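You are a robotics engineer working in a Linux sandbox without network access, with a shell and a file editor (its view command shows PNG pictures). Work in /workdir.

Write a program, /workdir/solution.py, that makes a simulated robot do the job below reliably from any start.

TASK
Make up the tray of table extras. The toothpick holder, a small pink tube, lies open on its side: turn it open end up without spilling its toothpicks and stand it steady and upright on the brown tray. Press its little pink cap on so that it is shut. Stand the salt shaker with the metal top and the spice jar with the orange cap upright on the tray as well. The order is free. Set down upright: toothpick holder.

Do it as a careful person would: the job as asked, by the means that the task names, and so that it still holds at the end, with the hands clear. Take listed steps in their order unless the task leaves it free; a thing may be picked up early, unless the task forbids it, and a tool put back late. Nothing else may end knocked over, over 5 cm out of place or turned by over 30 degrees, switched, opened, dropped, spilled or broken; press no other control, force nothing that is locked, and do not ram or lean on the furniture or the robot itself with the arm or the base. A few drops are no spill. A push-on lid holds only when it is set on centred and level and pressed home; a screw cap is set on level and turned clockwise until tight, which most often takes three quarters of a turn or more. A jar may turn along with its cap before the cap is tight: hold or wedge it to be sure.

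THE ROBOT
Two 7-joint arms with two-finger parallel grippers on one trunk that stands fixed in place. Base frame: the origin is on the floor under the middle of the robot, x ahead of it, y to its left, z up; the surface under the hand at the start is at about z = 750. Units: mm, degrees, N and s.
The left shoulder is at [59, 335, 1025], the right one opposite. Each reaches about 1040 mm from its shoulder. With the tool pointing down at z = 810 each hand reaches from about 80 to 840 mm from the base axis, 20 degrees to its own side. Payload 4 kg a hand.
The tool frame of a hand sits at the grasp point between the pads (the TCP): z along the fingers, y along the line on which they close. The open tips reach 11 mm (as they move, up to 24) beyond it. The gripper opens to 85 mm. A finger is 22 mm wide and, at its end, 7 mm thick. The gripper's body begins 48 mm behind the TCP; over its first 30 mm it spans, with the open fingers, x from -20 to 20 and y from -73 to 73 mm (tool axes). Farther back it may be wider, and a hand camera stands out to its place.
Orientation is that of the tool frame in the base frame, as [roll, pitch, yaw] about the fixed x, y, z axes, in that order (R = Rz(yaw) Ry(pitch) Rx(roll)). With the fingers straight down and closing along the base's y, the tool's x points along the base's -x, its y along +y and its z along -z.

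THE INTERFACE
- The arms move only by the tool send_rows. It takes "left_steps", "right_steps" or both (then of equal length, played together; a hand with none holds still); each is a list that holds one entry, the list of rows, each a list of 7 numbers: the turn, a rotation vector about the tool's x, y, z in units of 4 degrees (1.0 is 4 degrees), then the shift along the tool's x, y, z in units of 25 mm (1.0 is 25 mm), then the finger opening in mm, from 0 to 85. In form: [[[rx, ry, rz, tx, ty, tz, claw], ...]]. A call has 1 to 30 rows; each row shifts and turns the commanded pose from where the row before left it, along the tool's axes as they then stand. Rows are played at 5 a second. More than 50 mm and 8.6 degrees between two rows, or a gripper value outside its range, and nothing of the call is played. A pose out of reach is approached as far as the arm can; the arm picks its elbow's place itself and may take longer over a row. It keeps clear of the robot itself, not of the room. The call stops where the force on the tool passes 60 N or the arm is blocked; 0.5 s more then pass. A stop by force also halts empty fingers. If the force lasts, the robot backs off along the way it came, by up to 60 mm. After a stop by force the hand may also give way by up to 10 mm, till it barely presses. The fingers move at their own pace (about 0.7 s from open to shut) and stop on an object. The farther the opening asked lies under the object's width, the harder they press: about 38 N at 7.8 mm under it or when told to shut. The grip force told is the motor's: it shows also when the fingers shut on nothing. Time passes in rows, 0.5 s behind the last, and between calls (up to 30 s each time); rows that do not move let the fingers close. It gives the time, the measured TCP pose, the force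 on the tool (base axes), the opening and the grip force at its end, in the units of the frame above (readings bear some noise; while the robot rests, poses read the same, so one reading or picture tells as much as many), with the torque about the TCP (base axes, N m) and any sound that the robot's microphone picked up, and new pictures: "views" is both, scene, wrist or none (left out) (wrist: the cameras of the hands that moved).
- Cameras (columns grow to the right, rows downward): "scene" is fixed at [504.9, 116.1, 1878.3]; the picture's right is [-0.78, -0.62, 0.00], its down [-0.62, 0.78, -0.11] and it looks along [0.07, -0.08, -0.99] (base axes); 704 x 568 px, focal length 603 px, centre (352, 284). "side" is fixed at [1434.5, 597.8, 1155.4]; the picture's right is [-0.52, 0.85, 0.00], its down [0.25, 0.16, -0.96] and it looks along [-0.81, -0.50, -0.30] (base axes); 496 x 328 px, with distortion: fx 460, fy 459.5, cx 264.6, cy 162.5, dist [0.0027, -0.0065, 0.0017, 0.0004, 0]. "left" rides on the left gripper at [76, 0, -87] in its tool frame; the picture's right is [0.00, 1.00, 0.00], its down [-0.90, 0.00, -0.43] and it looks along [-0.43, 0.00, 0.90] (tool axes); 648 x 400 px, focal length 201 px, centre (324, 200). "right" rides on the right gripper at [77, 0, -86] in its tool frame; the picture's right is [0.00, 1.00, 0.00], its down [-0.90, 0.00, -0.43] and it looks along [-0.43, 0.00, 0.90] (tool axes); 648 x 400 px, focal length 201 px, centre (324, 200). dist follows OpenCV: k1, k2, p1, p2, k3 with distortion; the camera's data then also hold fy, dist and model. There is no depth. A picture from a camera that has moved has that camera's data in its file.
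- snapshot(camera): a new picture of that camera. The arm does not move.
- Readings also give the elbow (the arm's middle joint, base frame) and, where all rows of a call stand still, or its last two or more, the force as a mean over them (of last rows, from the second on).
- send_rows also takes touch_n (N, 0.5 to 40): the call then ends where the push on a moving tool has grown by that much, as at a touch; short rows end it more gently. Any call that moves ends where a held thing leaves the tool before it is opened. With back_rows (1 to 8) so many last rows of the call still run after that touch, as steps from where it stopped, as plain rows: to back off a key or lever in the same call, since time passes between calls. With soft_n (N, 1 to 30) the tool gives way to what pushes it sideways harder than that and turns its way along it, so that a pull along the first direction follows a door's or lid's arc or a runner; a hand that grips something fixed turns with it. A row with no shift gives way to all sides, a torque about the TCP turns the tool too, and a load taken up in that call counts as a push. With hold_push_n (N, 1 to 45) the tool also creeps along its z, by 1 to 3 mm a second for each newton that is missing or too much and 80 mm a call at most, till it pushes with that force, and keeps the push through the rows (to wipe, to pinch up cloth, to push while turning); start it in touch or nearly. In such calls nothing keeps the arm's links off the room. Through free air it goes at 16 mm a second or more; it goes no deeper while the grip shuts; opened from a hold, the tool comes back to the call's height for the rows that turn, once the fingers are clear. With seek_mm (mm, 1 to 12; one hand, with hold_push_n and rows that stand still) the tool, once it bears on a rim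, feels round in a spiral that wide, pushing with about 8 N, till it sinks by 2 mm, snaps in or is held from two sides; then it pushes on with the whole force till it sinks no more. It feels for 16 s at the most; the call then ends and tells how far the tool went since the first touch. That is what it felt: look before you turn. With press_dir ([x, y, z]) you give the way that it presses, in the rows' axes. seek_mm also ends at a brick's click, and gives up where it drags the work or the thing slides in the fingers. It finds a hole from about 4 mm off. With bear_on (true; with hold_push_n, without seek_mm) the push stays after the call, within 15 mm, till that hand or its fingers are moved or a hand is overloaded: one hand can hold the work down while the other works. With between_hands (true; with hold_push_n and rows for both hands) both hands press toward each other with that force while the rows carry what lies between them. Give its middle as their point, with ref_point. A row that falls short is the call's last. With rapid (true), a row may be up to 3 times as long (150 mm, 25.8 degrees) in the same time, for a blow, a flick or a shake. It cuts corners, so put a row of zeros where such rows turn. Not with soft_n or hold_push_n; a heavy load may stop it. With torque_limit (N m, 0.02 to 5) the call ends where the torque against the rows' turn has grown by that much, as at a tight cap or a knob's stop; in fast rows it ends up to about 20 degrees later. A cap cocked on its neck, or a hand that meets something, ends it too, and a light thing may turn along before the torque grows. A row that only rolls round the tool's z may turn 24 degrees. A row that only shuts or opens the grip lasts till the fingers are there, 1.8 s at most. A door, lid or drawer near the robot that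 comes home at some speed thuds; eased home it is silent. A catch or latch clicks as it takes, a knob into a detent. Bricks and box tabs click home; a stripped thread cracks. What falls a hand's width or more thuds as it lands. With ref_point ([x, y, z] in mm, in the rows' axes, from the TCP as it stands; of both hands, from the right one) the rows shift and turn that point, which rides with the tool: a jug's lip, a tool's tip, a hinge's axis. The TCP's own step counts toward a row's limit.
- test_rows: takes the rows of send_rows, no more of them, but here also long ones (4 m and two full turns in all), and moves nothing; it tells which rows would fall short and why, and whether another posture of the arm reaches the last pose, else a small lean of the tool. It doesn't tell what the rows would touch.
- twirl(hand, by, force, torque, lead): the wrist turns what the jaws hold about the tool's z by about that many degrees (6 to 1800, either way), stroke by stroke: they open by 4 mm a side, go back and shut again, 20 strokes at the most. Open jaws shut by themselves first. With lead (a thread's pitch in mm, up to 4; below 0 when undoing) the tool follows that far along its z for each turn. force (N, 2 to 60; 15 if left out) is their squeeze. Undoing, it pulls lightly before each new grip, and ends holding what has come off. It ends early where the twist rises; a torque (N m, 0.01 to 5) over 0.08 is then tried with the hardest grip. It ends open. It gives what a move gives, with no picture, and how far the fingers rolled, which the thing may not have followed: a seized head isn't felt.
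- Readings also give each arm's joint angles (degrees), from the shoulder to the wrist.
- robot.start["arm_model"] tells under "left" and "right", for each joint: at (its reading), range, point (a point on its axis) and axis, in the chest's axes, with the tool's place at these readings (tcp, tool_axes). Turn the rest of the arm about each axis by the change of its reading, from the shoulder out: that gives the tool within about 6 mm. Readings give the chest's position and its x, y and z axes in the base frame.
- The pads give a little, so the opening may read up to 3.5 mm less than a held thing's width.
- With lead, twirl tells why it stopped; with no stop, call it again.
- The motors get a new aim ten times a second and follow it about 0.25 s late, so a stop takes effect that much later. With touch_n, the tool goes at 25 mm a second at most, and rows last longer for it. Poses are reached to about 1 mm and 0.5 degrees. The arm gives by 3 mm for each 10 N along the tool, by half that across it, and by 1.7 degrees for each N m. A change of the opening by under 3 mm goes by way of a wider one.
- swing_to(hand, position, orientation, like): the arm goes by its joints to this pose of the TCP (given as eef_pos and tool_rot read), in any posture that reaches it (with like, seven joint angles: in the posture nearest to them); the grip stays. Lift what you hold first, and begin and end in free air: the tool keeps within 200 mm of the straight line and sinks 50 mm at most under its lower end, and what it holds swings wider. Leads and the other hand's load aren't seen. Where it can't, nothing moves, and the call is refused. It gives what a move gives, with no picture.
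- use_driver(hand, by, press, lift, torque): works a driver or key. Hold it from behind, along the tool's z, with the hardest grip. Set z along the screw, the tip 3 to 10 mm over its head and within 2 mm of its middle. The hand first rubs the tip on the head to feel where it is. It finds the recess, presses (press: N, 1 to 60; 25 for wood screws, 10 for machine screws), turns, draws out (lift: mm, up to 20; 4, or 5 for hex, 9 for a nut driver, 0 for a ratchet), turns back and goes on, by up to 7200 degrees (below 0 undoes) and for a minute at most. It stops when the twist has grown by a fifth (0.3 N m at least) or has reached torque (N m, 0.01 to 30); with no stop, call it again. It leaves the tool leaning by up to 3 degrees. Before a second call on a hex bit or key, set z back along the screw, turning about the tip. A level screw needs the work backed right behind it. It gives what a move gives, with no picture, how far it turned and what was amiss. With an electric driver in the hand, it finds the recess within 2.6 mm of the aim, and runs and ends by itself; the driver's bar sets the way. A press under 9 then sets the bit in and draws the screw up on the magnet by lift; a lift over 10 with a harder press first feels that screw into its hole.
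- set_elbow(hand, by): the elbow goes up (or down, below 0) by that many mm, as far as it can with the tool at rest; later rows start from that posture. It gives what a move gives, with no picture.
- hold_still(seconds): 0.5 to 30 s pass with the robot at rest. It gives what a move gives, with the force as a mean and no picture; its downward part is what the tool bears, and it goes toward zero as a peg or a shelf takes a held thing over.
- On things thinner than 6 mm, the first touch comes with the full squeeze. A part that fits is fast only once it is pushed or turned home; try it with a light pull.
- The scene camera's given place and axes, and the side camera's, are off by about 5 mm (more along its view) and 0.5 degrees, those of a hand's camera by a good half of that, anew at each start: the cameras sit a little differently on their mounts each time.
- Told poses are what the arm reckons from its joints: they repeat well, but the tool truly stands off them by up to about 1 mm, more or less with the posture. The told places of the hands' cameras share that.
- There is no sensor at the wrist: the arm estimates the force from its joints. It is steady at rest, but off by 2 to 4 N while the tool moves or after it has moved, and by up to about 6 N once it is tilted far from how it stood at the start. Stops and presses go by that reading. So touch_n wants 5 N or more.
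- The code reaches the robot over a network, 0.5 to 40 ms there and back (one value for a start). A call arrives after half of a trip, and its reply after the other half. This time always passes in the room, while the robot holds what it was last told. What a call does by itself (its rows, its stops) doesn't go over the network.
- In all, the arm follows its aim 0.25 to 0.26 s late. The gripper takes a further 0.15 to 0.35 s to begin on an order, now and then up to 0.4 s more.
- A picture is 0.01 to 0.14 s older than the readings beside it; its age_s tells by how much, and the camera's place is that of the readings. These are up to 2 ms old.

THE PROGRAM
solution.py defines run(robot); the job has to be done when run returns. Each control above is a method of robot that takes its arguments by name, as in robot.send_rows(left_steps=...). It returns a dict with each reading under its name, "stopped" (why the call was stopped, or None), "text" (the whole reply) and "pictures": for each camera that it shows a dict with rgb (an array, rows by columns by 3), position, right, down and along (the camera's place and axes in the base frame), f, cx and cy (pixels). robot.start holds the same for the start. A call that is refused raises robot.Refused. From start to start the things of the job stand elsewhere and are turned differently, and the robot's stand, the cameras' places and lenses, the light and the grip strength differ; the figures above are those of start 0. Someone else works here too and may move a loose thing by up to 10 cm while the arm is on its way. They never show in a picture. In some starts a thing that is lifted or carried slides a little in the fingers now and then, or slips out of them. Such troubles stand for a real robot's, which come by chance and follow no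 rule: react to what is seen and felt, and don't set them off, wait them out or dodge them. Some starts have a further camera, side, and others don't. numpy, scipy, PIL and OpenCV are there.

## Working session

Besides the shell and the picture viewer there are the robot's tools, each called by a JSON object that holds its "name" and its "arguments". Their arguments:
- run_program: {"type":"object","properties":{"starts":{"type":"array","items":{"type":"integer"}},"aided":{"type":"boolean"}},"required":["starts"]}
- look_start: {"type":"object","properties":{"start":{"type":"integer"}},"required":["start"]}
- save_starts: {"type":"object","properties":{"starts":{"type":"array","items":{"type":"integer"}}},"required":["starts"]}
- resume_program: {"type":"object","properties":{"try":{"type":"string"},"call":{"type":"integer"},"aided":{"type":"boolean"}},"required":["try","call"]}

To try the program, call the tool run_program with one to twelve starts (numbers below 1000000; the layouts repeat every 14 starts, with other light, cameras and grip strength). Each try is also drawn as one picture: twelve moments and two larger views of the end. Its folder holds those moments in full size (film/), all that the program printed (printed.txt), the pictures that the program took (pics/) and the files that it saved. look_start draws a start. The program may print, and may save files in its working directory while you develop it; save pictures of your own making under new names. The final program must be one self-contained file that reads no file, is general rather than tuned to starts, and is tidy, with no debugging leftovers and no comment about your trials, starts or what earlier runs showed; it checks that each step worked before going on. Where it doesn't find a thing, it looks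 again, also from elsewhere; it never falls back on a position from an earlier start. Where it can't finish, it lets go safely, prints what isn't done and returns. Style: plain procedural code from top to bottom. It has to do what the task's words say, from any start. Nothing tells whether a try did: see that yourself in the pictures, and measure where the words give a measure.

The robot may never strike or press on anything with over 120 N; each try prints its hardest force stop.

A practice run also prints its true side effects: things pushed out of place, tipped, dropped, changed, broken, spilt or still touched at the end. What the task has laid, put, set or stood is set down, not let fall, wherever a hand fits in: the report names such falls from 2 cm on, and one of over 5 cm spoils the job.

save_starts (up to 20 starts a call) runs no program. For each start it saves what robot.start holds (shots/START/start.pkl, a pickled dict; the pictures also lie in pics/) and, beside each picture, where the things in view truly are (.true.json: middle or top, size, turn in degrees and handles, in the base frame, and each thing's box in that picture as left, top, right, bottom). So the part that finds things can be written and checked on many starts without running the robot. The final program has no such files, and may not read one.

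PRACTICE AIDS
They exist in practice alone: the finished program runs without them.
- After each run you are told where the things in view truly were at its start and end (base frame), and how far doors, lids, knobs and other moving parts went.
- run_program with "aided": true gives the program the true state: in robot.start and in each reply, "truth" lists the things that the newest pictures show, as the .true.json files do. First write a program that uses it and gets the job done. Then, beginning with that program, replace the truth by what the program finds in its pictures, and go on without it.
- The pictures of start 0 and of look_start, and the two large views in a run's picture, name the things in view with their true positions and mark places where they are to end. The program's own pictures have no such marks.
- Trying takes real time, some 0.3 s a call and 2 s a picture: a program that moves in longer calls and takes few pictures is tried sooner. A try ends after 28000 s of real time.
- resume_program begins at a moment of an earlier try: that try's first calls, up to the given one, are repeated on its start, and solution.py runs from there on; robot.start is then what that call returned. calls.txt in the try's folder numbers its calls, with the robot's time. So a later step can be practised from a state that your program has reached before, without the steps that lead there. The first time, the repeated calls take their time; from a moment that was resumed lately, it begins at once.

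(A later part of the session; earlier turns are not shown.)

```bash
cd /workdir; ls runs/014_start7; cut -c1-170 runs/014_start7/log.txt | head -75
```

```text
calls.txt
film
film.png
log.txt
pics
printed.txt
solution.py
      TRUE #0 t0 holder 821 111 764 90 y 135.0
      TRUE #0 t0 tray 704 -191 761 0 y 6.0
      TRUE #0 t0 salt 214 102 794 0 y -143.0
      TRUE #0 t0 spice 327 -37 800 0 y 64.0
  mount {'left': array([ 1.3, -0.9,  0.3]), 'right': array([ 1. ,  0.3, -1.5]), 'scene': array([ 0.2,  4. , -0.8])}
  tray [ 700. -195.] h6 m0.93 r0.0
#9 t25 ADVANCE salt [211.  101.5] h0 m0.18 r0.0
  rated 295 ok 3.6s cost 20.1 r q[13, 20, -69, 89, 11, 66, 22] pick [211, 102, 804, 102, 19] put [838, -210, 808, 23, 19] lift 34
  #12 t36 sight salt [211.5 102. ] h0 m0.25 r0.0
  #14 t38 sight salt [212.  102.5] h0 m0.26 r0.0
  #16 t42 pick_up True [212.5 101.9 804.4 101.7  19.6] w 38.8
      TRUE #17 t49 salt 701 -139 827 0 y 160.0 tcp-dz 10.9
      TRUE #17 t49 cap 640 90 755 0 y 90.0 tcp-dz 82.9
      TRUE #18 t51 salt 838 -211 827 1 y 142.0 tcp-dz 11.3
   #19 t57 send_rows r [ 838.3 -210.1  808.7] F [0.5, -2.8, 1.0] w 38.4 stopped in row 25 (right hand): touch 
      TRUE #19 t57 salt 839 -211 798 0 y 143.0 tcp-dz 10.7
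  #22 t59 sight salt [ 844.8 -208.3] h0 m0.42 r0.0
#26 t66 ADVANCE spice [325.5 -37.8] h2 m0.61 r-0.0
  rated 366 ok 4.0s cost 13.3 l q[20, 11, -15, 95, -32, 68, 84] pick [325, -38, 814, -108, 34] put [776, -149, 818, -47, 34] lift 34
  #30 t80 sight spice [327.8 -36.5] h45 m0.73 r-0.0
  #32 t82 sight spice [328.  -35.9] h46 m0.83 r-0.0
  #34 t87 pick_up True [ 328.3  -35.4  813.8 -107.3   33.8] w 42.4
      TRUE #35 t93 tray 773 -335 761 0 y 9.0 tcp-dz 88.4
      TRUE #35 t93 salt 909 -349 798 0 y 145.0 tcp-dz 51.4
      TRUE #35 t93 spice 776 -152 800 2 y 115.0 tcp-dz 49.4
   #36 t95 send_rows l [ 776.1 -151.8  849.6] F [1.3, -0.3, 0.7] w 38.8 stopped in row 7 (left hand): touch 
  #39 t98 sight spice [ 776.1 -150.2] h54 m0.70 r-0.0
  tray [ 770. -340.] h8 m0.88 r0.0
#43 t106 ADVANCE spice [ 776.1 -150.2] h54 m0.70 r-0.0
  rated 400 ok 3.2s cost 13.6 r q[22, 39, 6, 46, 9, 69, -28] pick [776, -150, 814, -9, 28] put [890, -378, 818, -25, 28] lift 34
  #46 t116 sight spice [ 775.7 -153.5] h54 m0.73 r-0.0
  #48 t119 sight spice [ 775.2 -153.3] h54 m0.89 r-0.0
  #50 t123 pick_up True [ 775.1 -152.5  814.1   -8.6   27.9] w 42.8
      TRUE #51 t128 salt 935 -360 798 0 y 148.0 tcp-dz 51.3
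      TRUE #51 t128 spice 890 -379 835 0 y 99.0 tcp-dz 14.3
   #52 t129 send_rows r [ 891.1 -378.5  849.1] F [1.1, -1.5, 2.3] w 42.8 stopped in row 5 (right hand): touch 
      TRUE #53 t130 spice 889 -370 804 0 y 92.0
  #55 t131 sight spice [ 889.5 -371. ] h2 m0.54 r-0.0
#58 t138 ADVANCE holder [821.6 110. ] LYING h45 m0.40 r-0.0
  rated 90 ok 0.3s cost 2.2 r q[24, 38, -1, 46, -6, 77, 18] pick [664, -24, 890, 41, 20] put [664, -24, 890, 41, 20] lift 0
  #61 t145 sight holder [806.2  96.5] h41 m1.56 r-0.0
  advance FAILED
#64 t150 ADVANCE holder [821.6 110. ] LYING h45 m0.37 r-0.0
  rated 132 ok 0.4s cost 2.5 r q[-1, 43, -25, 56, -30, 62, 72] pick [691, -3, 889, 77, 49] put [691, -3, 889, 77, 49] lift 0
  #68 t160 sight holder [822.8 111.7] LYING h225 m0.36 r-0.0
  face_shade h45 0.82
  rated 0 ok 0.0s 
  rated 177 ok 0.7s cost 6.1 r q[-24, 46, -9, 47, -41, 104, 106] pick [623, -306, 780, 94, 50] put [621, -284, 796, 94, -40] lift 16
  rated 249 ok 2.2s cost 22.6 r q[30, 43, 12, 47, -28, 53, 30] pick [815, 104, 776, 405, 42] put [644, -322, 780, 437, 42] lift 34
  #72 t170 sight holder [821.8 110.8] LYING h224 m0.46 r-0.0
  #74 t174 sight holder [822.  110.7] LYING h225 m0.39 r-0.0
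  #76 t178 pick_up True [814.  103.  776.4  45.2  41.9] w 28.8
      TRUE #77 t184 holder 645 -311 798 90 y -13.0 tcp-dz 12.3
   #78 t189 send_rows r [ 644.7 -321.9  781.1] F [-1.2, -1.8, 2.9] w 28.4 stopped in row 22 (right hand): touch 
      TRUE #78 t189 holder 647 -312 769 90 y -13.0 tcp-dz 12.1
      TRUE #79 t190 holder 650 -313 768 90 y 168.0
  #81 t192 sight holder [ 650.3 -310.8] LYING h257 m0.33 r-0.0
#85 t200 ADVANCE holder [ 650.3 -310.8] LYING h257 m0.33 r-0.0
  rated 1 ok 0.0s cost 7.4 r q[41, 54, 60, 48, 5, 105, -94] pick [653, -300, 780, 257, 50] put [648, -322, 796, 257, -40] lift 16
  #89 t210 sight holder [ 648.9 -312.9] LYING h257 m0.40 r0.0
  #91 t213 sight holder [ 648.9 -313. ] LYING h257 m0.34 r0.0
  #93 t218 pick_up True [ 651.2 -302.1  779.8 -102.5   50.1] w 28.8
      TRUE #94 t222 holder 651 -310 800 0 y 77.0 tcp-dz 10.5
   #95 t225 send_rows r [ 647.9 -321.7  795.1] F [-2.2, -1.4, 1.3] w 28.8 stopped in row 14 (right hand): touch 
      TRUE #95 t225 holder 651 -311 785 0 y 76.0 tcp-dz 10.1
  #98 t228 sight holder [ 650.1 -310.2] h347 m0.29 r0.0
#102 t236 ADVANCE cap [638.8  88.9] h1 m0.22 r-0.0
  rated 0 ok 0.0s 
  rated 0 ok 0.1s 
  advance FAILED
#103 t236 ADVANCE cap [638.8  88.9] h1 m0.22 r-0.0
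  rated 0 ok 0.0s 
  rated 0 ok 0.1s 
  advance FAILED
#104 t236 ADVANCE cap [638.8  88.9] h1 m0.22 r-0.0
```

View /workdir/runs/014_start7/film.png

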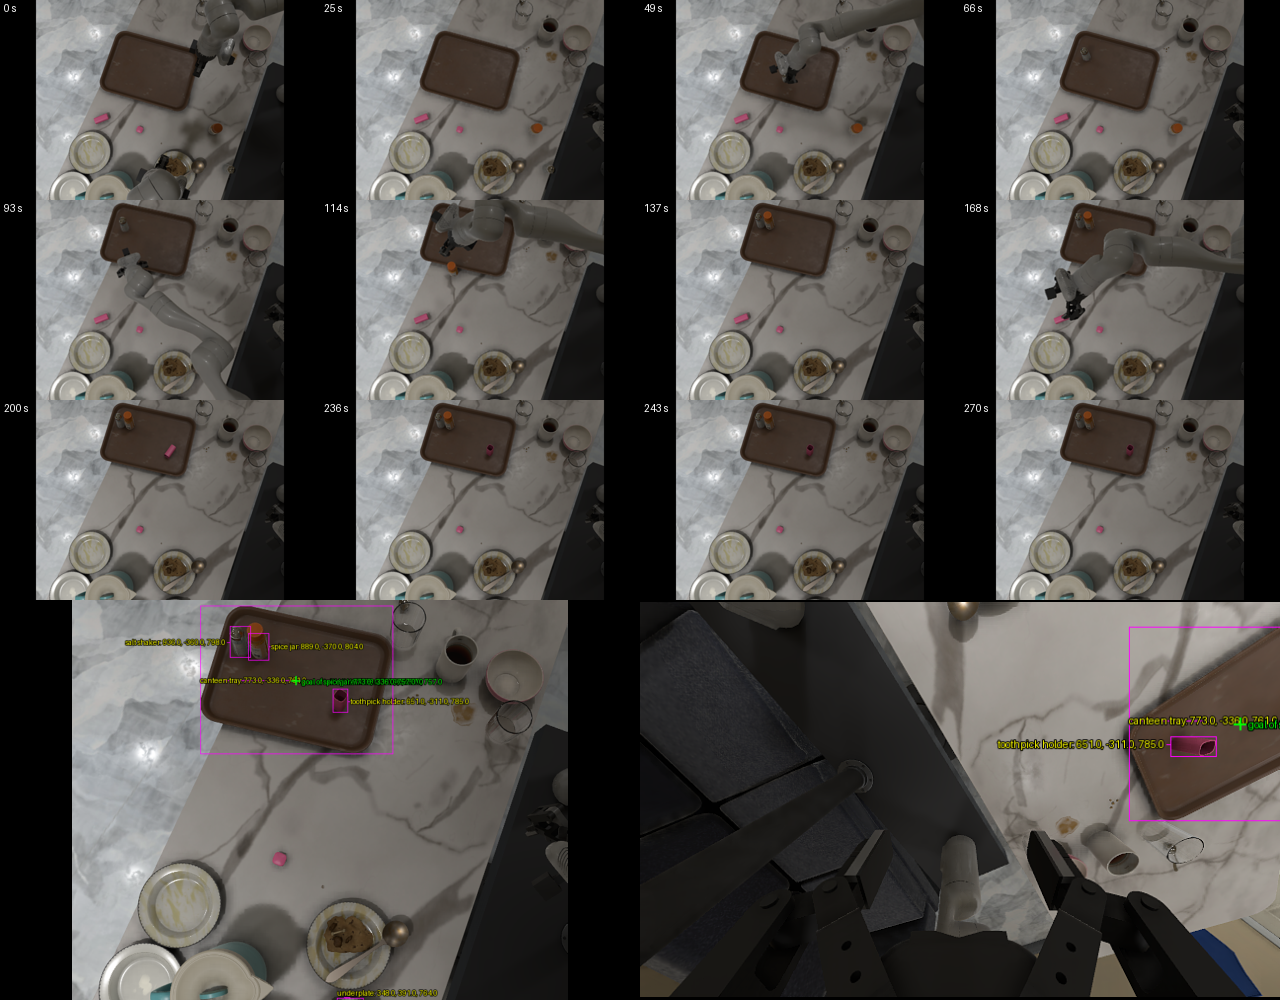

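```bash
cd /workdir; ls; cat mk.sh; wc -l src/*
```

```text
base.py
crops.py
data.py
dev.py
e1.py
e2.py
e3.py
e4.py
e5.py
kin.py
lib.py
mk.sh
mont.py
mot.py
pics
pr.sh
runs
shots
solution.py
src
start0
starts
summ.py
t1.py
t10.py
t11.py
t12.py
t2.py
t3.py
t4.py
t5.py
t6.py
t7.py
t8.py
t9.py
v
world.pkl
x1.py
x2.py
#!/bin/bash
# mk.sh [final]
cat src/*.py > solution.py; [ "$1" = final ] || cat dev.py >> solution.py; python -m pyflakes solution.py 2>/dev/null; python -c "import ast;ast.parse(open('solution.py').read())"; wc -l solution.py
  128 src/a_head.py
  207 src/b_see.py
  235 src/c_arm.py
  458 src/d_steps.py
 1028 total
```

```bash
cd /workdir; cat src/a_head.py src/b_see.py
```

```text
"""Make up the tray of table extras.

The salt shaker and the spice jar are stood on the tray.  The toothpick holder is laid on the tray,
gripped again at a slant and turned open end up, and its cap is pressed on.

Lengths are in mm and angles in degrees.  A pose is (x, y, z, yaw, lean): the fingers close along a
level line, the hand camera is on the side that yaw points to, and lean tips the fingers from straight
down toward that side.  A thing is a dict: "at" (x, y), "lying", and "heading", which for a lying
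thing points from its top to its foot.
"""
import itertools

import cv2
import numpy as np
from scipy.optimize import least_squares
from scipy.spatial.transform import Rotation

SALT, SPICE, HOLDER, CAP = "salt shaker", "spice jar", "toothpick holder", "holder cap"
NAMES = (SALT, SPICE, HOLDER, CAP)
HANDS = ("left", "right")

TABLE, TRAY_FLOOR, TRAY_RIM = 750.0, 754.0, 772.0
TRAY_HALF = np.array([215.0, 160.0])
WORKSPACE = np.array([[130.0, -620.0], [1130.0, 620.0]])
LENGTH = {SALT: 88.0, SPICE: 100.0, HOLDER: 62.0, CAP: 11.0}
RADIUS = {SALT: 21.0, SPICE: 21.5, HOLDER: 14.5, CAP: 14.5}
# Rings (height over the foot, half width) round the part of each thing that has its telltale colour.
RINGS = {SPICE: [(84, 21.3), (99, 21.3), (100, 20)],
         HOLDER: [(0, 13.7), (1.5, 14.5), (62, 14.5)],
         CAP: [(3, 14.5), (8, 14.5), (10, 13), (11, 9)]}
CAP_SEAT = 59.0
DOME_HEIGHT, DOME_RADIUS = 78.0, 16.0

OPENING = {SALT: 65.0, SPICE: 65.0, HOLDER: 50.0, CAP: 45.0}
GRIP_HEIGHT = {SALT: 54.0, SPICE: 64.0, HOLDER: 45.0, CAP: 27.0}
LYING_GRIP_HEIGHT = 26.5
HOVER, CRUISE = 895.0, 1100.0
SHOULDER = {"left": np.array([59.0, 335.0, 1025.0]), "right": np.array([59.0, -335.0, 1025.0])}
PARKED = {"left": np.array([-60.0, 0, 0, 90, 0, 90, 0]), "right": np.array([60.0, 0, 0, 90, 0, 90, 0])}
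WRIST_LENGTH = 309.0
CAMERA_PLACE = np.array([76.0, 0.0, -87.0])
UP = np.array([0.0, 0.0, 1.0])

job = {}
random = np.random.default_rng(0)


# ---------------------------------------------------------------- geometry

def wrap(angle, period=360):
    return (np.asarray(angle) + period / 2) % period - period / 2


def toward(angle):
    """Level unit vector(s) at this bearing."""
    return np.stack([np.cos(np.radians(angle)), np.sin(np.radians(angle))], -1)


def bearing(vector):
    return np.degrees(np.arctan2(vector[..., 1], vector[..., 0]))


def size_of(vector):
    return np.linalg.norm(vector, axis=-1)


def axes_of(pose):
    """The tool's axes, as columns, at the pose(s)."""
    yaw, lean = np.radians(pose[..., 3]), np.radians(pose[..., 4])
    c, s, cl, sl = np.cos(yaw), np.sin(yaw), np.cos(lean), np.sin(lean)
    return np.stack([np.stack([c * cl, s * cl, sl], -1), np.stack([s, -c, 0 * c], -1),
                     np.stack([c * sl, s * sl, -cl], -1)], -1)


def changed(pose, up=0.0, back=0.0, lean=0.0):
    """The pose(s) shifted up, drawn back along the fingers and leant further."""
    result = np.array(pose, float)
    result[..., :3] -= back * axes_of(result)[..., 2]
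    result[..., 2] += up
    result[..., 4] += lean
    return result


def at_height(pose, height):
    return changed(pose, up=height - pose[..., 2])


def inside_tray(point):
    """How far the point(s) lie inside the tray's outer edge; below 0 when outside."""
    tray = job["tray"]
    offset = np.asarray(point)[..., :2] - tray["at"]
    over = np.abs(offset @ toward([tray["heading"], tray["heading"] + 90]).T) - (TRAY_HALF - 35)
    return 35 - size_of(np.maximum(over, 0)) - np.minimum(over.max(-1), 0)


def ground_at(point):
    return np.where(inside_tray(point) > 0, TRAY_FLOOR, TABLE) if "tray" in job else TABLE


def in_workspace(point):
    return bool(np.all(point[:2] > WORKSPACE[0]) and np.all(point[:2] < WORKSPACE[1]))


def placed(name, thing, local):
    """Base-frame places of points given in a thing's own frame, whose z runs from its foot to its top."""
    ahead, aside = np.pad(toward([thing["heading"], thing["heading"] + 90]), ((0, 0), (0, 1)))
    origin = np.array([*thing["at"], ground_at(thing["at"]) + thing.get("rise", 0)])
    if thing["lying"]:
        return origin + UP * RADIUS[name] + ahead * LENGTH[name] / 2 + local @ np.array([UP, aside, -ahead])
    return origin + local @ np.array([ahead, aside, UP])


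def ring_points(rings, square=False):
    """Points on circles, or on squares with rounded corners."""
    unit = toward(np.arange(0, 360, 7.5))
    if square:
        unit = unit / (np.abs(unit) ** 3.6).sum(1, keepdims=True) ** (1 / 3.6)
    return np.vstack([np.column_stack([unit * half, np.full(len(unit), height)]) for height, half in rings])


def coloured_part(name):
    """Points round the coloured part of a thing, in its own frame."""
    rings = RINGS[name]
    if name == HOLDER and job["shut"]:
        rings = rings + [(CAP_SEAT + height, half) for height, half in RINGS[CAP]]
    return ring_points(rings, square=name != SPICE)


# ---------------------------------------------------------------- pictures

def camera_axes(picture):
    return np.array([picture["right"], picture["down"], picture["along"]])


def developed(camera, picture):
    """The picture with its camera's colour cast and mounting error taken out."""
    image = picture["rgb"].astype(np.float32) / 255
    if camera not in job["white"]:
        hsv = cv2.cvtColor(image, cv2.COLOR_RGB2HSV)
        grey = (hsv[..., 1] < 0.3) & (hsv[..., 2] > np.percentile(hsv[..., 2], 40))
        job["white"][camera] = np.median(image[grey], 0)
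    position = picture["position"] + job["mount offset"].get(camera, np.zeros(3)) @ camera_axes(picture)
    return dict(picture, camera=camera, position=position, image=image * 0.5 / job["white"][camera])


def look(camera):
    return developed(camera, job["robot"].snapshot(camera=camera)["pictures"][camera])


def project(picture, points):
    offset = points - picture["position"]
    depth = np.maximum(offset @ picture["along"], 1)
    return np.stack([picture["cx"] + picture["f"] * (offset @ picture["right"]) / depth,
                     picture["cy"] + picture["f"] * (offset @ picture["down"]) / depth], -1)


def back_project(picture, pixels, height):
    """Where the rays through the pixel(s) meet this height."""
    slopes = (pixels - [picture["cx"], picture["cy"]]) / picture["f"]
    rays = picture["along"] + slopes @ camera_axes(picture)[:2]
    reach = (height - picture["position"][2]) / np.minimum(rays[..., 2:], -1e-3)
    return (picture["position"] + rays * reach)[..., :2]


def sample(picture, image, points):
    """The image's values at a two-dimensional array of points, and which of them are in view."""
    pixels = project(picture, points).astype(np.float32)
    in_view = np.all((pixels > 3) & (pixels < np.array(image.shape[1::-1]) - 4), -1)
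    return cv2.remap(image, pixels, None, cv2.INTER_LINEAR, borderMode=cv2.BORDER_REPLICATE), in_view


def level_grid(low, high, height, step):
    x, y = np.meshgrid(np.arange(low[0], high[0], step), np.arange(low[1], high[1], step), indexing="ij")
    return np.stack([x, y, np.full_like(x, height)], -1)


def disc(radius):
    return cv2.getStructuringElement(cv2.MORPH_ELLIPSE, (2 * int(radius) + 1,) * 2)


def colour_mask(image, colour):
    hue, saturation, value = cv2.split(cv2.cvtColor(image, cv2.COLOR_RGB2HSV))
    if colour == "pink":
        excess = (image[..., 0] + image[..., 2] - 2 * image[..., 1]) / (image.sum(-1) + 0.08)
        mask = (excess > 0.16) & (hue > 300) & (hue < 358)
    elif colour == "orange":
        mask = (hue > 8) & (hue < 27.5) & (saturation > 0.55) & (value > 0.15)
    elif colour == "deep orange":
        mask = (hue > 8) & (hue < 25.5) & (saturation > 0.65) & (value > 0.12)
    elif colour == "pale orange":
        mask = (hue > 8) & (hue < 26) & (saturation > 0.42) & (value > 0.33)
    else:
        mask = (hue > 5) & (hue < 38) & (saturation > 0.15) & (saturation < 0.6) & (value > 0.07) & (value < 0.4)
    return mask.astype(np.uint8)


def outlines(picture, colour):
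    """Convex outlines, in pixels, of the patches of this colour."""
    fine = cv2.resize(cv2.GaussianBlur(picture["image"], (0, 0), 0.6), None, fx=3, fy=3)
    mask = cv2.morphologyEx(colour_mask(fine, colour), cv2.MORPH_OPEN, disc(2 if colour == "pink" else 7))
    contours = cv2.findContours(mask, cv2.RETR_EXTERNAL, cv2.CHAIN_APPROX_SIMPLE)[0]
    return [(cv2.convexHull(c)[:, 0] - 1) / 3 for c in contours if cv2.contourArea(c) > 250]


def fit_outline(name, guess, views, free_height=False):
    """Move a thing till its silhouette matches the outline in each (picture, outline); "misfit" is what remains."""
    local = coloured_part(name)
    normals = toward(np.arange(0, 360, 15)).T
    start = np.array([*guess["at"], guess["heading"], guess.get("rise", 0), 0.0])

    def moved(values):
        return dict(guess, at=values[:2], heading=values[2], rise=values[3])

    def gaps(values):
        points = placed(name, moved(values), local)
        found = []
        for picture, outline in views:
            scale = (points.mean(0) - picture["position"]) @ picture["along"] / picture["f"]
            gap = (outline @ normals).max(0) - (project(picture, points) @ normals).max(0)
            found.append((gap - values[4]) * scale)
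        return np.concatenate([*found, (values - start)[2:] * [0.003, 0.05 if free_height else 5, 1]])

    fit = least_squares(gaps, start, loss="soft_l1", f_scale=0.7, max_nfev=25)
    return dict(moved(fit.x), misfit=np.sqrt(np.mean(fit.fun ** 2)))


def best_fit(name, picture, outline):
    """The thing, standing or lying, that explains this outline best."""
    fits = [dict(misfit=np.inf)]
    middle = np.mean([height for height, _ in RINGS[name]])
    for lying in (False, True):
        patch = back_project(picture, outline, TABLE + (RADIUS[name] if lying else middle))
        centre, sides, angle = cv2.minAreaRect(patch.astype(np.float32))
        if in_workspace(np.array(centre)) and 8 < min(sides) and 24 < max(sides) < 190:
            for heading in angle + np.arange(0, 360 if name == SPICE else 180, 90) if lying else (0, 45):
                at = centre + lying * (middle - LENGTH[name] / 2) * toward(heading)
                fits.append(fit_outline(name, dict(at=at, heading=heading, lying=lying), [(picture, outline)]))
    return min(fits, key=lambda fit: fit["misfit"])


def likenesses(name, picture, near=None):
    """What looks like this thing in the picture, or in its part near a place; the best match comes first."""
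    if name == SALT:
        found = domes(picture, *(WORKSPACE if near is None else (near - 160, near + 160)))
    else:
        found = []
        for colour in ("orange", "deep orange", "pale orange") if name == SPICE else ("pink",):
            for outline in outlines(picture, colour):
                fit = best_fit(name, picture, outline)
                rival = {HOLDER: CAP, CAP: HOLDER}.get(name)
                if fit["misfit"] < 2.2 and not (rival and best_fit(rival, picture, outline)["misfit"] < fit["misfit"]):
                    found.append(fit)
    if near is not None:
        found = [thing for thing in found if size_of(thing["at"] - near) < 130]
    elif picture["camera"] != "scene":
        steep = 1.2 * (picture["position"][2] - TABLE)
        found = [thing for thing in found if size_of(thing["at"] - picture["position"][:2]) < steep]
    return sorted(found, key=lambda thing: thing["misfit"])


def domes(picture, low, high):
    """Places that look like the salt shaker's top: a glinting, colourless disc of its size at its height."""
    step = 1.5
    grid = level_grid(low, high, TABLE + DOME_HEIGHT, step)
    blur = 0.45 * picture["f"] * step / (picture["position"][2] - TABLE - DOME_HEIGHT)
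    view, in_view = sample(picture, cv2.GaussianBlur(picture["image"], (0, 0), max(blur, 0.3)), grid)
    colours, shade = np.log(view + 0.05), np.log(view.mean(-1) + 0.05)
    slope = np.stack(np.gradient(cv2.GaussianBlur(shade, (0, 0), 0.8)), -1)

    def over_disc(values):
        return cv2.filter2D(values, -1, disc(11 / step) / disc(11 / step).sum())

    rims = []
    for out in toward(np.arange(0, 360, 15)).astype(np.float32):
        edge = np.abs(slope @ out) - np.abs(slope @ np.float32([-out[1], out[0]]))
        shifts = [-np.round(out * (DOME_RADIUS + extra) / step).astype(int) for extra in (-1.5, 0, 1.5)]
        rims.append(np.max([np.roll(edge, shift, (0, 1)) for shift in shifts], 0))
    rims = np.array(rims)
    rim = cv2.GaussianBlur(np.clip(rims / 0.1, -0.5, 1).mean(0), (0, 0), 0.7)
    glint = cv2.dilate(shade - cv2.medianBlur(shade, 5), disc(9 / step))
    grain = over_disc(np.abs(shade - cv2.GaussianBlur(shade, (0, 0), 1.5)))
    tint = (np.abs(over_disc(colours[..., 0] - colours[..., 1]) - 0.05)
            + np.abs(over_disc(colours[..., 1] - colours[..., 2]) - 0.13))
    score = (rim + 0.3 * np.minimum(glint / 0.5, 1) + 0.3 * np.minimum(grain / 0.06, 1) - tint
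             - 0.3 * np.maximum(np.abs(over_disc(shade) - np.log(0.28)) - 0.3, 0)) * in_view
    peaks = np.argwhere((score == cv2.dilate(score, disc(20 / step))) & (score > 1.05))
    return [dict(at=grid[i, j, :2], heading=0.0, lying=False, misfit=1.6 - score[i, j]) for i, j in peaks]


def find_tray(picture):
    """The tray as the rectangle of its size that is most brown inside and least brown around, or None."""
    step = 5.0
    grid = level_grid(WORKSPACE[0] - 200, WORKSPACE[1] + 200, TRAY_RIM - 4, step)
    brown = colour_mask(cv2.GaussianBlur(picture["image"], (0, 0), 2), "brown").astype(np.float32)
    view, in_view = sample(picture, brown, grid)
    view = (view - 0.4) * in_view
    cells = level_grid((-300, -300), (301, 301), 0, step)[..., :2]
    best = dict(score=0.0)
    for heading in np.arange(0, 180, 2.0):
        over = (np.abs(cells @ toward([heading, heading + 90]).T) - TRAY_HALF).max(-1)
        kernel = (over < 0) * (1 + 2.0 * (over > -30)) - 3.0 * ((over >= 0) & (over < 30))
        scores = cv2.filter2D(view, -1, kernel / (0.6 * kernel[kernel > 0].sum() - 0.4 * kernel[kernel < 0].sum()))
        index = np.unravel_index(scores.argmax(), scores.shape)
        if scores[index] > best["score"]:
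            best = dict(at=grid[index][:2], heading=heading, score=scores[index])
    return best if best["score"] > 0.35 else None


def face_shade(picture, holder, height):
    """Brightness of the middle of the holder's end at this height, as a share of that of its brightest rim."""
    middle, rim = ring_points([(height, 3), (height, 6)]), ring_points([(height, 12), (height, 13.5)], square=True)
    middle, rim = (sample(picture, picture["image"][..., 0], placed(HOLDER, holder, ring)[None])[0]
                   for ring in (middle, rim))
    return np.median(middle) / np.percentile(rim, 75)


def clutter_map(picture):
    """Per pixel, how much of its surroundings shows something else than bare table, tray or the job's things."""
    pixels_per_mm = picture["f"] / (picture["position"][2] - TABLE)
    image = cv2.GaussianBlur(picture["image"], (0, 0), 0.8)
    shade = np.log(image.mean(-1) + 0.05)
    lines = (np.abs(shade - cv2.medianBlur(shade, 5)) > 0.06) | (np.hypot(*np.gradient(shade)) > 0.09)
    vivid = cv2.cvtColor(image + 0.03, cv2.COLOR_RGB2HSV)[..., 1] > 0.28
    mask = cv2.morphologyEx((lines | vivid).astype(np.uint8), cv2.MORPH_CLOSE, disc(15 * pixels_per_mm))
    tray = job["tray"]
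    corners = tray["at"] + np.array(list(itertools.product(*zip(-TRAY_HALF - 12, TRAY_HALF + 12)))) @ toward(
        [tray["heading"], tray["heading"] + 90])
    known = [np.column_stack([corners, np.full(4, TRAY_RIM - 10)])]
    for name, thing in job["things"].items():
        known.append(placed(name, thing, ring_points([(-8, RADIUS[name] + 12), (LENGTH[name] + 8, RADIUS[name] + 12)])))
    for points in known:
        cv2.fillConvexPoly(mask, cv2.convexHull(project(picture, points).astype(np.int32)), 0)
    return cv2.GaussianBlur(mask.astype(np.float32), (0, 0), 9 * pixels_per_mm)
```

```bash
cd /workdir; cat src/c_arm.py; cat dev.py 2>/dev/null || cat src/dev.py
```

```text
# ---------------------------------------------------------------- moving the arms

def reading(hand, name):
    return np.array(job["now"][f"{hand}_{name}"], float)


def tool_axes(hand):
    return Rotation.from_euler("xyz", reading(hand, "tool_rot"), degrees=True).as_matrix()


def pose_of(hand):
    axes = tool_axes(hand)
    angles = np.arctan2([axes[0, 1], axes[2, 0]], [-axes[1, 1], -axes[2, 2]])
    return np.concatenate([reading(hand, "eef_pos"), np.degrees(angles)])


def forward(hand, postures):
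    """For each row of joint angles: the TCP, the tool's axes, and a point on and the axis of each joint."""
    start = job["robot"].start
    model = start["arm_model"][hand]
    turn = np.tile(np.transpose(start["chest axes"]), (len(postures), 1, 1))
    shift = np.array(start["chest position"])
    points, axes = [], []
    for point, axis, change in zip(model["point"], model["axis"], np.radians(postures - model["at"]).T):
        points.append(turn @ point + shift)
        axes.append(turn @ axis)
        turn = turn @ Rotation.from_rotvec(np.outer(change, axis)).as_matrix()
        shift = points[-1] - turn @ point
    return turn @ model["tcp"] + shift, turn @ np.transpose(model["tool_axes"]), np.stack(points, 1), np.stack(axes, 1)


def follow(hand, postures, poses, rounds):
    """The postures that reach the poses with the least joint motion, what they miss by, and the elbow's height."""
    for _ in range(rounds):
        tcp, turn, points, axes = forward(hand, postures)
        jacobian = np.concatenate([np.cross(axes, tcp[:, None] - points) / WRIST_LENGTH, axes], 2)
        error = np.hstack([(poses[:, :3] - tcp) / WRIST_LENGTH,
                           Rotation.from_matrix(axes_of(poses) @ turn.transpose(0, 2, 1)).as_rotvec()])
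        damped = jacobian.transpose(0, 2, 1) @ jacobian + 1e-3 * np.eye(6)
        step = (jacobian @ np.linalg.solve(damped, error[..., None]))[..., 0]
        postures = postures + np.degrees(step / np.maximum(1, 2 * np.abs(step).max(1, keepdims=True)))
    return postures, size_of(error) * WRIST_LENGTH, points[:, 3, 2]


def wrist_span(hand, pose):
    return changed(pose, back=WRIST_LENGTH)[..., :3] - SHOULDER[hand]


def raised(hand, pose):
    """The pose(s) at cruising height, drawn toward the shoulder as far as the arm's reach asks."""
    high = at_height(pose, CRUISE)
    span = wrist_span(hand, high)
    share = np.sqrt(680 ** 2 - span[..., 2] ** 2) / size_of(span[..., :2])
    high[..., :2] -= span[..., :2] * np.maximum(1 - share, 0)[..., None]
    return high


def send(hand, rows, **options):
    job["now"] = job["robot"].send_rows(**{f"{hand}_steps": [rows]}, **options)
    return not job["now"]["stopped"]


def set_fingers(hand, opening):
    job["opening"][hand] = opening
    send(hand, [[0.0] * 6 + [opening]])


def move(hand, *poses, step=25.0, **options):
    """Go through the poses along straight lines; true if the hand arrives."""
    last, axes, rows = pose_of(hand), tool_axes(hand), []
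    for pose in poses:
        way = pose - last
        way[3] = wrap(way[3])
        count = int(max(size_of(way[:3]) / step, size_of(way[3:]) / 6)) + 1
        for share in np.arange(1, count + 1) / count:
            next_axes = axes_of(last + share * way)
            turn = Rotation.from_matrix(axes.T @ next_axes).as_rotvec(degrees=True)
            rows.append([*(turn / 4).tolist(), *(way[:3] @ axes / count / 25).tolist(), job["opening"][hand]])
            axes = next_axes
        last = pose
    if not all(send(hand, rows[first:first + 30], **options) for first in range(0, len(rows), 30)):
        return False
    if size_of(pose_of(hand)[:3] - last[:3]) > 2.5:
        job["now"] = job["robot"].hold_still(seconds=1.0)
    return size_of(pose_of(hand)[:3] - last[:3]) < 6


def rise(hand):
    """Go straight up out of the things, and on to cruising height."""
    pose = pose_of(hand)
    if pose[2] < CRUISE - 10:
        clear = at_height(pose, max(pose[2], HOVER))
        move(hand, clear, raised(hand, clear))


def swing(hand, goal):
    """Take the arm to a posture by its joints, with the hand high over the table."""
    rise(hand)
    start = reading(hand, "joint angles")
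    for posture in np.linspace(start, goal, int(np.abs(goal - start).max() / 60) + 2)[1:]:
        while forward(hand, posture[None])[0][0, 2] < CRUISE - 10 and posture[1] > -60:
            posture[1] -= 3
        tcp, axes = forward(hand, posture[None])[:2]
        orientation = Rotation.from_matrix(axes[0]).as_euler("xyz", degrees=True)
        try:
            job["now"] = job["robot"].swing_to(hand=hand, position=tcp[0].tolist(), orientation=orientation.tolist(),
                                               like=posture.tolist())
        except job["robot"].Refused:
            continue
    return size_of(reading(hand, "eef_pos") - tcp[0]) < 15


def park(hand):
    if np.abs(reading(hand, "joint angles") - PARKED[hand]).max() > 20:
        swing(hand, PARKED[hand])


def enter(hand, posture, pose, opening):
    """Bring this hand in from above to the first pose of a path, with the other one out of the way."""
    park(HANDS[hand == "left"])
    if not swing(hand, posture):
        return False
    job["opening"][hand] = opening
    return move(hand, pose)


# ---------------------------------------------------------------- choosing a path

def hand_balls(opening):
    """Balls (x, y, z, radius in the tool frame) that together cover the hand and the wrist."""
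    half = opening / 2
    paired = np.array([[6, half + 3, 17, 5.5], [-6, half + 3, 17, 5.5], [0, half + 4, -3, 12], [0, half + 18, -30, 16],
                       [0, 52, -65, 18], [0, 18, -70, 22], [55, 22, -151, 30]])
    single = [[0, 0, -110, 40], [-45, 0, -100, 22], [81, 0, -100, 22], [0, 0, -160, 47], [0, 0, -230, 47],
              [0, 0, -WRIST_LENGTH, 55]]
    return np.vstack([paired, paired * [1, -1, 1, 1], single])


def stretches(paths):
    """For each stretch of the paths, poses close together along it."""
    for start, end in zip(paths.swapaxes(0, 1), paths.swapaxes(0, 1)[1:]):
        way = end - start
        count = int(max(size_of(way[:, :3]).max() / 35, size_of(way[:, 3:]).max() / 12)) + 1
        yield start[:, None] + way[:, None] * (np.arange(1, count + 1) / count)[:, None]


def crowding(paths, name):
    """A cost for each path from how near the hand, and the thing that it carries, pass to anything else."""
    balls = hand_balls(OPENING.get(name, 85))
    fingertips = balls[:, 2] > -10
    balls = np.tile(balls, (len(paths), 1, 1))
    if name:
        heights = np.linspace(RADIUS[name], max(LENGTH[name] - RADIUS[name], RADIUS[name]), 3)
        grips = paths[:, 2]
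        body = placed(name, job["things"][name], np.outer(heights, UP)) - job["things"][name]["at"] @ np.eye(2, 3)
        body = (body - UP * grips[:, None, 2:3]) @ axes_of(grips)
        load = np.concatenate([body, np.full((len(paths), 3, 1), RADIUS[name])], 2)
    posts = [((0, 0), 45, 2000)] + [(SHOULDER[hand][:2], 60, 1080) for hand in HANDS]
    for other, thing in job["things"].items():
        if other != name:
            sizes = (LENGTH[other] / 2 + 3, 2 * RADIUS[other]) if thing["lying"] else (RADIUS[other], LENGTH[other])
            posts.append((thing["at"], sizes[0], TRAY_FLOOR + sizes[1]))
    gap, risk = np.full(len(paths), np.inf), np.zeros((len(paths), balls.shape[1] + 3))
    for index, poses in enumerate(stretches(paths)):
        parts = np.concatenate([balls, load], 1) if name and 2 <= index <= 5 else balls
        centres = poses[:, :, None, :3] + parts[:, None, :, :3] @ axes_of(poses).swapaxes(-1, -2)
        radii, heights = parts[0, :, 3], centres[..., 2]
        gaps = [np.hypot(np.maximum(size_of(centres[..., :2] - at) - radius, 0), np.maximum(heights - top, 0)) - radii
                for at, radius, top in posts]
        gaps.append(4 * (heights - radii - TRAY_FLOOR)[..., np.flatnonzero(~fingertips)])
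        if "tray" in job:
            inside, above = inside_tray(centres), heights - TRAY_RIM
            gaps.append(4 * (np.max([-inside, above, 0.7 * (inside + above - 2)], 0) - radii))
            clutter, in_view = sample(job["scene"], job["clutter"], centres.reshape(len(paths), -1, 3))
            clutter = np.where(in_view, clutter, 0.2).reshape(heights.shape)
            odds = np.interp(heights - radii - TABLE, [30, 50, 100, 130, 260, 290], [1, 0.5, 0.4, 0.15, 0.1, 0])
            risk[:, :len(radii)] = np.maximum(risk[:, :len(radii)], (clutter * odds).max(1))
        gap = np.min([gap] + [values.min((1, 2)) for values in gaps], 0)
    return np.where(gap > 4, (np.maximum(45 - gap, 0) / 10) ** 2 + 8 * risk.sum(1), np.inf)


def strain(hand, paths):
    """A cost for each path from how near the arm comes to its limits on it, and the best posture to begin it in."""
    wrists = ((0, 60), (0, -60), (90, 60), (-90, 60))
    seeds = np.array([[0, 30, swivel, 80, roll, bend, 0] for swivel in (-35, 0, 35) for roll, bend in wrists], float)
    count, paths = len(paths), np.repeat(paths, len(seeds), 0)
    seeds = np.tile(seeds, (count, 1))
    seeds[:, 0] = -bearing(wrist_span(hand, paths[:, 0]))
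    seeds[:, 6] = wrap(-seeds[:, 0] - paths[:, 0, 3])
    first = postures = wrap(follow(hand, seeds, paths[:, 0], 15)[0])
    low, high = np.transpose(job["robot"].start["arm_model"][hand]["range"])
    cost = np.zeros(len(paths))
    for poses in np.concatenate(list(stretches(paths)), 1).swapaxes(0, 1):
        live = np.flatnonzero(np.isfinite(cost))
        if len(live) == 0:
            break
        postures = postures.copy()
        postures[live], miss, elbow = follow(hand, postures[live], poses[live], 2)
        margin = np.minimum(postures[live] - low, high - postures[live]).min(1)
        here = ((np.maximum(35 - margin, 0) / 10) ** 2 + np.maximum(1200 - elbow, 0) / 60
                + np.maximum(20 - np.abs(postures[live, 5]), 0) / 10
                + np.maximum(postures[live, 0] * np.sign(SHOULDER[hand][1]) - 45, 0) / 3)
        cost[live] = np.where((margin > 8) & (miss < 15) & (elbow > 1010), np.maximum(cost[live], here), np.inf)
    cost = (cost + np.abs(first[:, [2, 4]]).sum(1) / 150).reshape(count, -1)
    return cost.min(1), first.reshape(count, -1, 7)[np.arange(count), cost.argmin(1)]


def rated(paths, costs, name=None):
    """The paths that a hand can follow, best first, as (cost, index, hand, posture to begin in)."""
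    ratings = []
    for hand in HANDS:
        reach = size_of(wrist_span(hand, paths))
        chosen = np.flatnonzero((reach.min(1) > 290) & (reach.max(1) < 724) & np.isfinite(costs))[:2000]
        if len(chosen) == 0:
            continue
        whole = paths[chosen]
        whole = np.concatenate([raised(hand, whole[:, :1]), whole, raised(hand, whole[:, -1:])], 1)
        cost = costs[chosen] + crowding(whole, name)
        best = np.argsort(cost + np.maximum(reach[chosen].max(1) - 690, 0) / 10)[:200]
        best = best[np.isfinite(cost[best])]
        if len(best):
            more, postures = strain(hand, whole[best])
            ratings += zip(cost[best] + more, chosen[best], itertools.repeat(hand), postures)
    return sorted((rating for rating in ratings if np.isfinite(rating[0])), key=lambda rating: rating[0])


def begin_best(paths, costs, name=None):
    """Bring a hand to the first pose of the best of these paths; the hand and the path's index, or None."""
    ratings = rated(paths, costs, name)
    for _, index, hand, posture in ratings[:1] + ratings[len(ratings) // 4::len(ratings) // 3 + 1]:
        if enter(hand, posture, paths[index, 0], OPENING.get(name, 85.0)):
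            return hand, index
    return None




# ======== dev logging (not part of the final program)
import time as _time
np.set_printoptions(precision=1, suppress=True, linewidth=200)
_SH={SALT:'salt',SPICE:'spice',HOLDER:'holder',CAP:'cap','canteen tray':'tray'}
def _f(t):
    return None if t is None else '%s%s h%.0f m%.2f r%.1f'%(np.round(t['at'],1),' LYING' if t.get('lying') else '',t['heading'],t.get('misfit',t.get('score',0)),t.get('rise',0))
class _Robot:
    def __init__(s,r):
        s.r=r;s.start=r.start;s.Refused=r.Refused;s.n=0;s.T={}
        import pickle,os;s.resumed=None
        if s.start['t']>0.5:
            s.resumed=r.start;key=r.snapshot(camera='scene')['pictures']['scene']['position']
            s.start=pickle.load(open('/workdir/starts/%.0f_%.0f_%.0f.pkl'%tuple(key),'rb'))
        else:
            f='/workdir/starts/%.0f_%.0f_%.0f.pkl'%tuple(r.start['pictures']['scene']['position'])
            try: os.path.exists(f) or pickle.dump(dict(r.start),open(f,'wb'))
            except Exception as e: print('no save',e)
        s.truth(r.start)
    def truth(s,r):
        for t in r.get('truth') or []:
            if t['name'] in _SH and 'centre' in t:
                v=(*t['centre'],t.get('tilt'));o=s.T.get(t['name']);s.T[t['name']]=v
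                if o is None or max(abs(a-b) for a,b in zip(o[:3],v[:3]))>1.5: print('      TRUE #%d t%.0f'%(s.n,r['t']),_SH[t['name']],*['%.0f'%x for x in v if x is not None],'y',t.get('yaw'),*['tcp-dz %.1f'%(r[h+'_eef_pos'][2]-v[2]) for h in HANDS if r.get(h+'_gripper_force',0)>5])
    def __getattr__(s,name):
        def call(**k):
            s.n+=1
            try: r=getattr(s.r,name)(**k)
            except s.Refused as e: print('   #%d %s REFUSED %s'%(s.n,name,str(e)[:200]));raise
            extra=[l[:140] for l in r['text'].split('\n') if not l.startswith(('left_','right_','chest','t:')) and 'joints allow' not in l and l!=r.get('stopped') and l.strip()] if name!='snapshot' else []
            h=k.get('hand') or ('left' if 'left_steps' in k else 'right')
            if r.get('stopped') or extra: print('   #%d t%.0f %s %s'%(s.n,r['t'],name,h[0]),np.round(r[h+'_eef_pos'],1),'F',r[h+'_contact_force'],'w',r[h+'_width'],str(r.get('stopped')).split(';')[0][:110].replace('the force on the tool changed by as much as was asked','touch'),extra or '')
            s.truth(r);return r
        return call
def _wrap(name,before=None,after=None):
    fn=globals()[name]
    def w(*a,**k):
        t0=_time.process_time()
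        if before:print(before(*a,**k))
        r=fn(*a,**k)
        if after:
            m=after(r,_time.process_time()-t0,*a,**k)
            if m:print(m)
        return r
    globals()[name]=w
_n=lambda:'#%d t%.0f'%(job['robot'].n,job['now']['t'])
_wrap('advance',lambda n:'%s ADVANCE %s %s'%(_n(),_SH[n],_f(job['things'].get(n))),lambda r,dt,n:None if r else '  advance FAILED')
_wrap('inspect',lambda:_n()+' INSPECT')
_wrap('search',lambda n:_n()+' SEARCH '+n)
_wrap('note_tray',None,lambda r,dt,p:r and '  tray '+_f(job['tray']))
_wrap('rated',None,lambda r,dt,p,*a:'  rated %d ok %.1fs '%(len(r),dt)+('cost %.1f %s q%s pick %s put %s lift %.0f'%(r[0][0],r[0][2][0],np.round(r[0][3]).astype(int).tolist(),np.round(p[r[0][1],min(1,p.shape[1]-1)]).astype(int).tolist(),np.round(p[r[0][1],min(5,p.shape[1]-1)]).astype(int).tolist(),p[r[0][1],min(2,p.shape[1]-1),2]-p[r[0][1],min(1,p.shape[1]-1),2]) if r else ''))
_wrap('sight',None,lambda r,dt,n,p:'  %s sight %s %s'%(_n(),_SH[n],_f(r)))
_wrap('face_shade',None,lambda r,dt,p,h,z:'  face_shade h%.0f %.2f'%(h['heading'],r))
_wrap('pick_up',None,lambda r,dt,n,h,p:'  %s pick_up %s %s w %.1f'%(_n(),r,pose_of(h),reading(h,'width')))
_wrap('move',None,lambda r,dt,h,*p,**k:None if r or job['now']['stopped'] else '  %s MOVE SHORT %s want %s q %s'%(_n(),pose_of(h),p[-1],reading(h,'joint angles')))
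_wrap('swing',None,lambda r,dt,h,g:None if r else '  %s SWING FAILED'%_n())
_wrap('aim_cap',None,lambda r,dt,h,*a:'  %s aim %s holder %s'%(_n(),r,_f(job['things'].get(HOLDER))))
def _resume(r,dt,robot):
    if robot.resumed:
        job['now']=robot.resumed
        for h in HANDS: job['opening'][h]=0. if robot.resumed[h+'_gripper_force']>5 else min(85.,robot.resumed[h+'_width'])
    return '  mount '+str(job['mount offset'])
_wrap('get_ready',None,_resume)
_wrap('cap_in_hand',None,lambda r,dt,*a:'  cap in hand %s'%r)
_run=run
def run(robot):
    _run(_Robot(robot));print('END',_n(),'cpu %.0f'%_time.process_time(),job['shut'],'misses',job['misses'])

import sys as _sys, builtins as _b
_log=open('log.txt','w')
def print(*a,**k):
    _b.print(*a,**k,file=_log,flush=True)
    if str(a[0]).startswith(('END','Not done')): _b.print(*a,**k)
```

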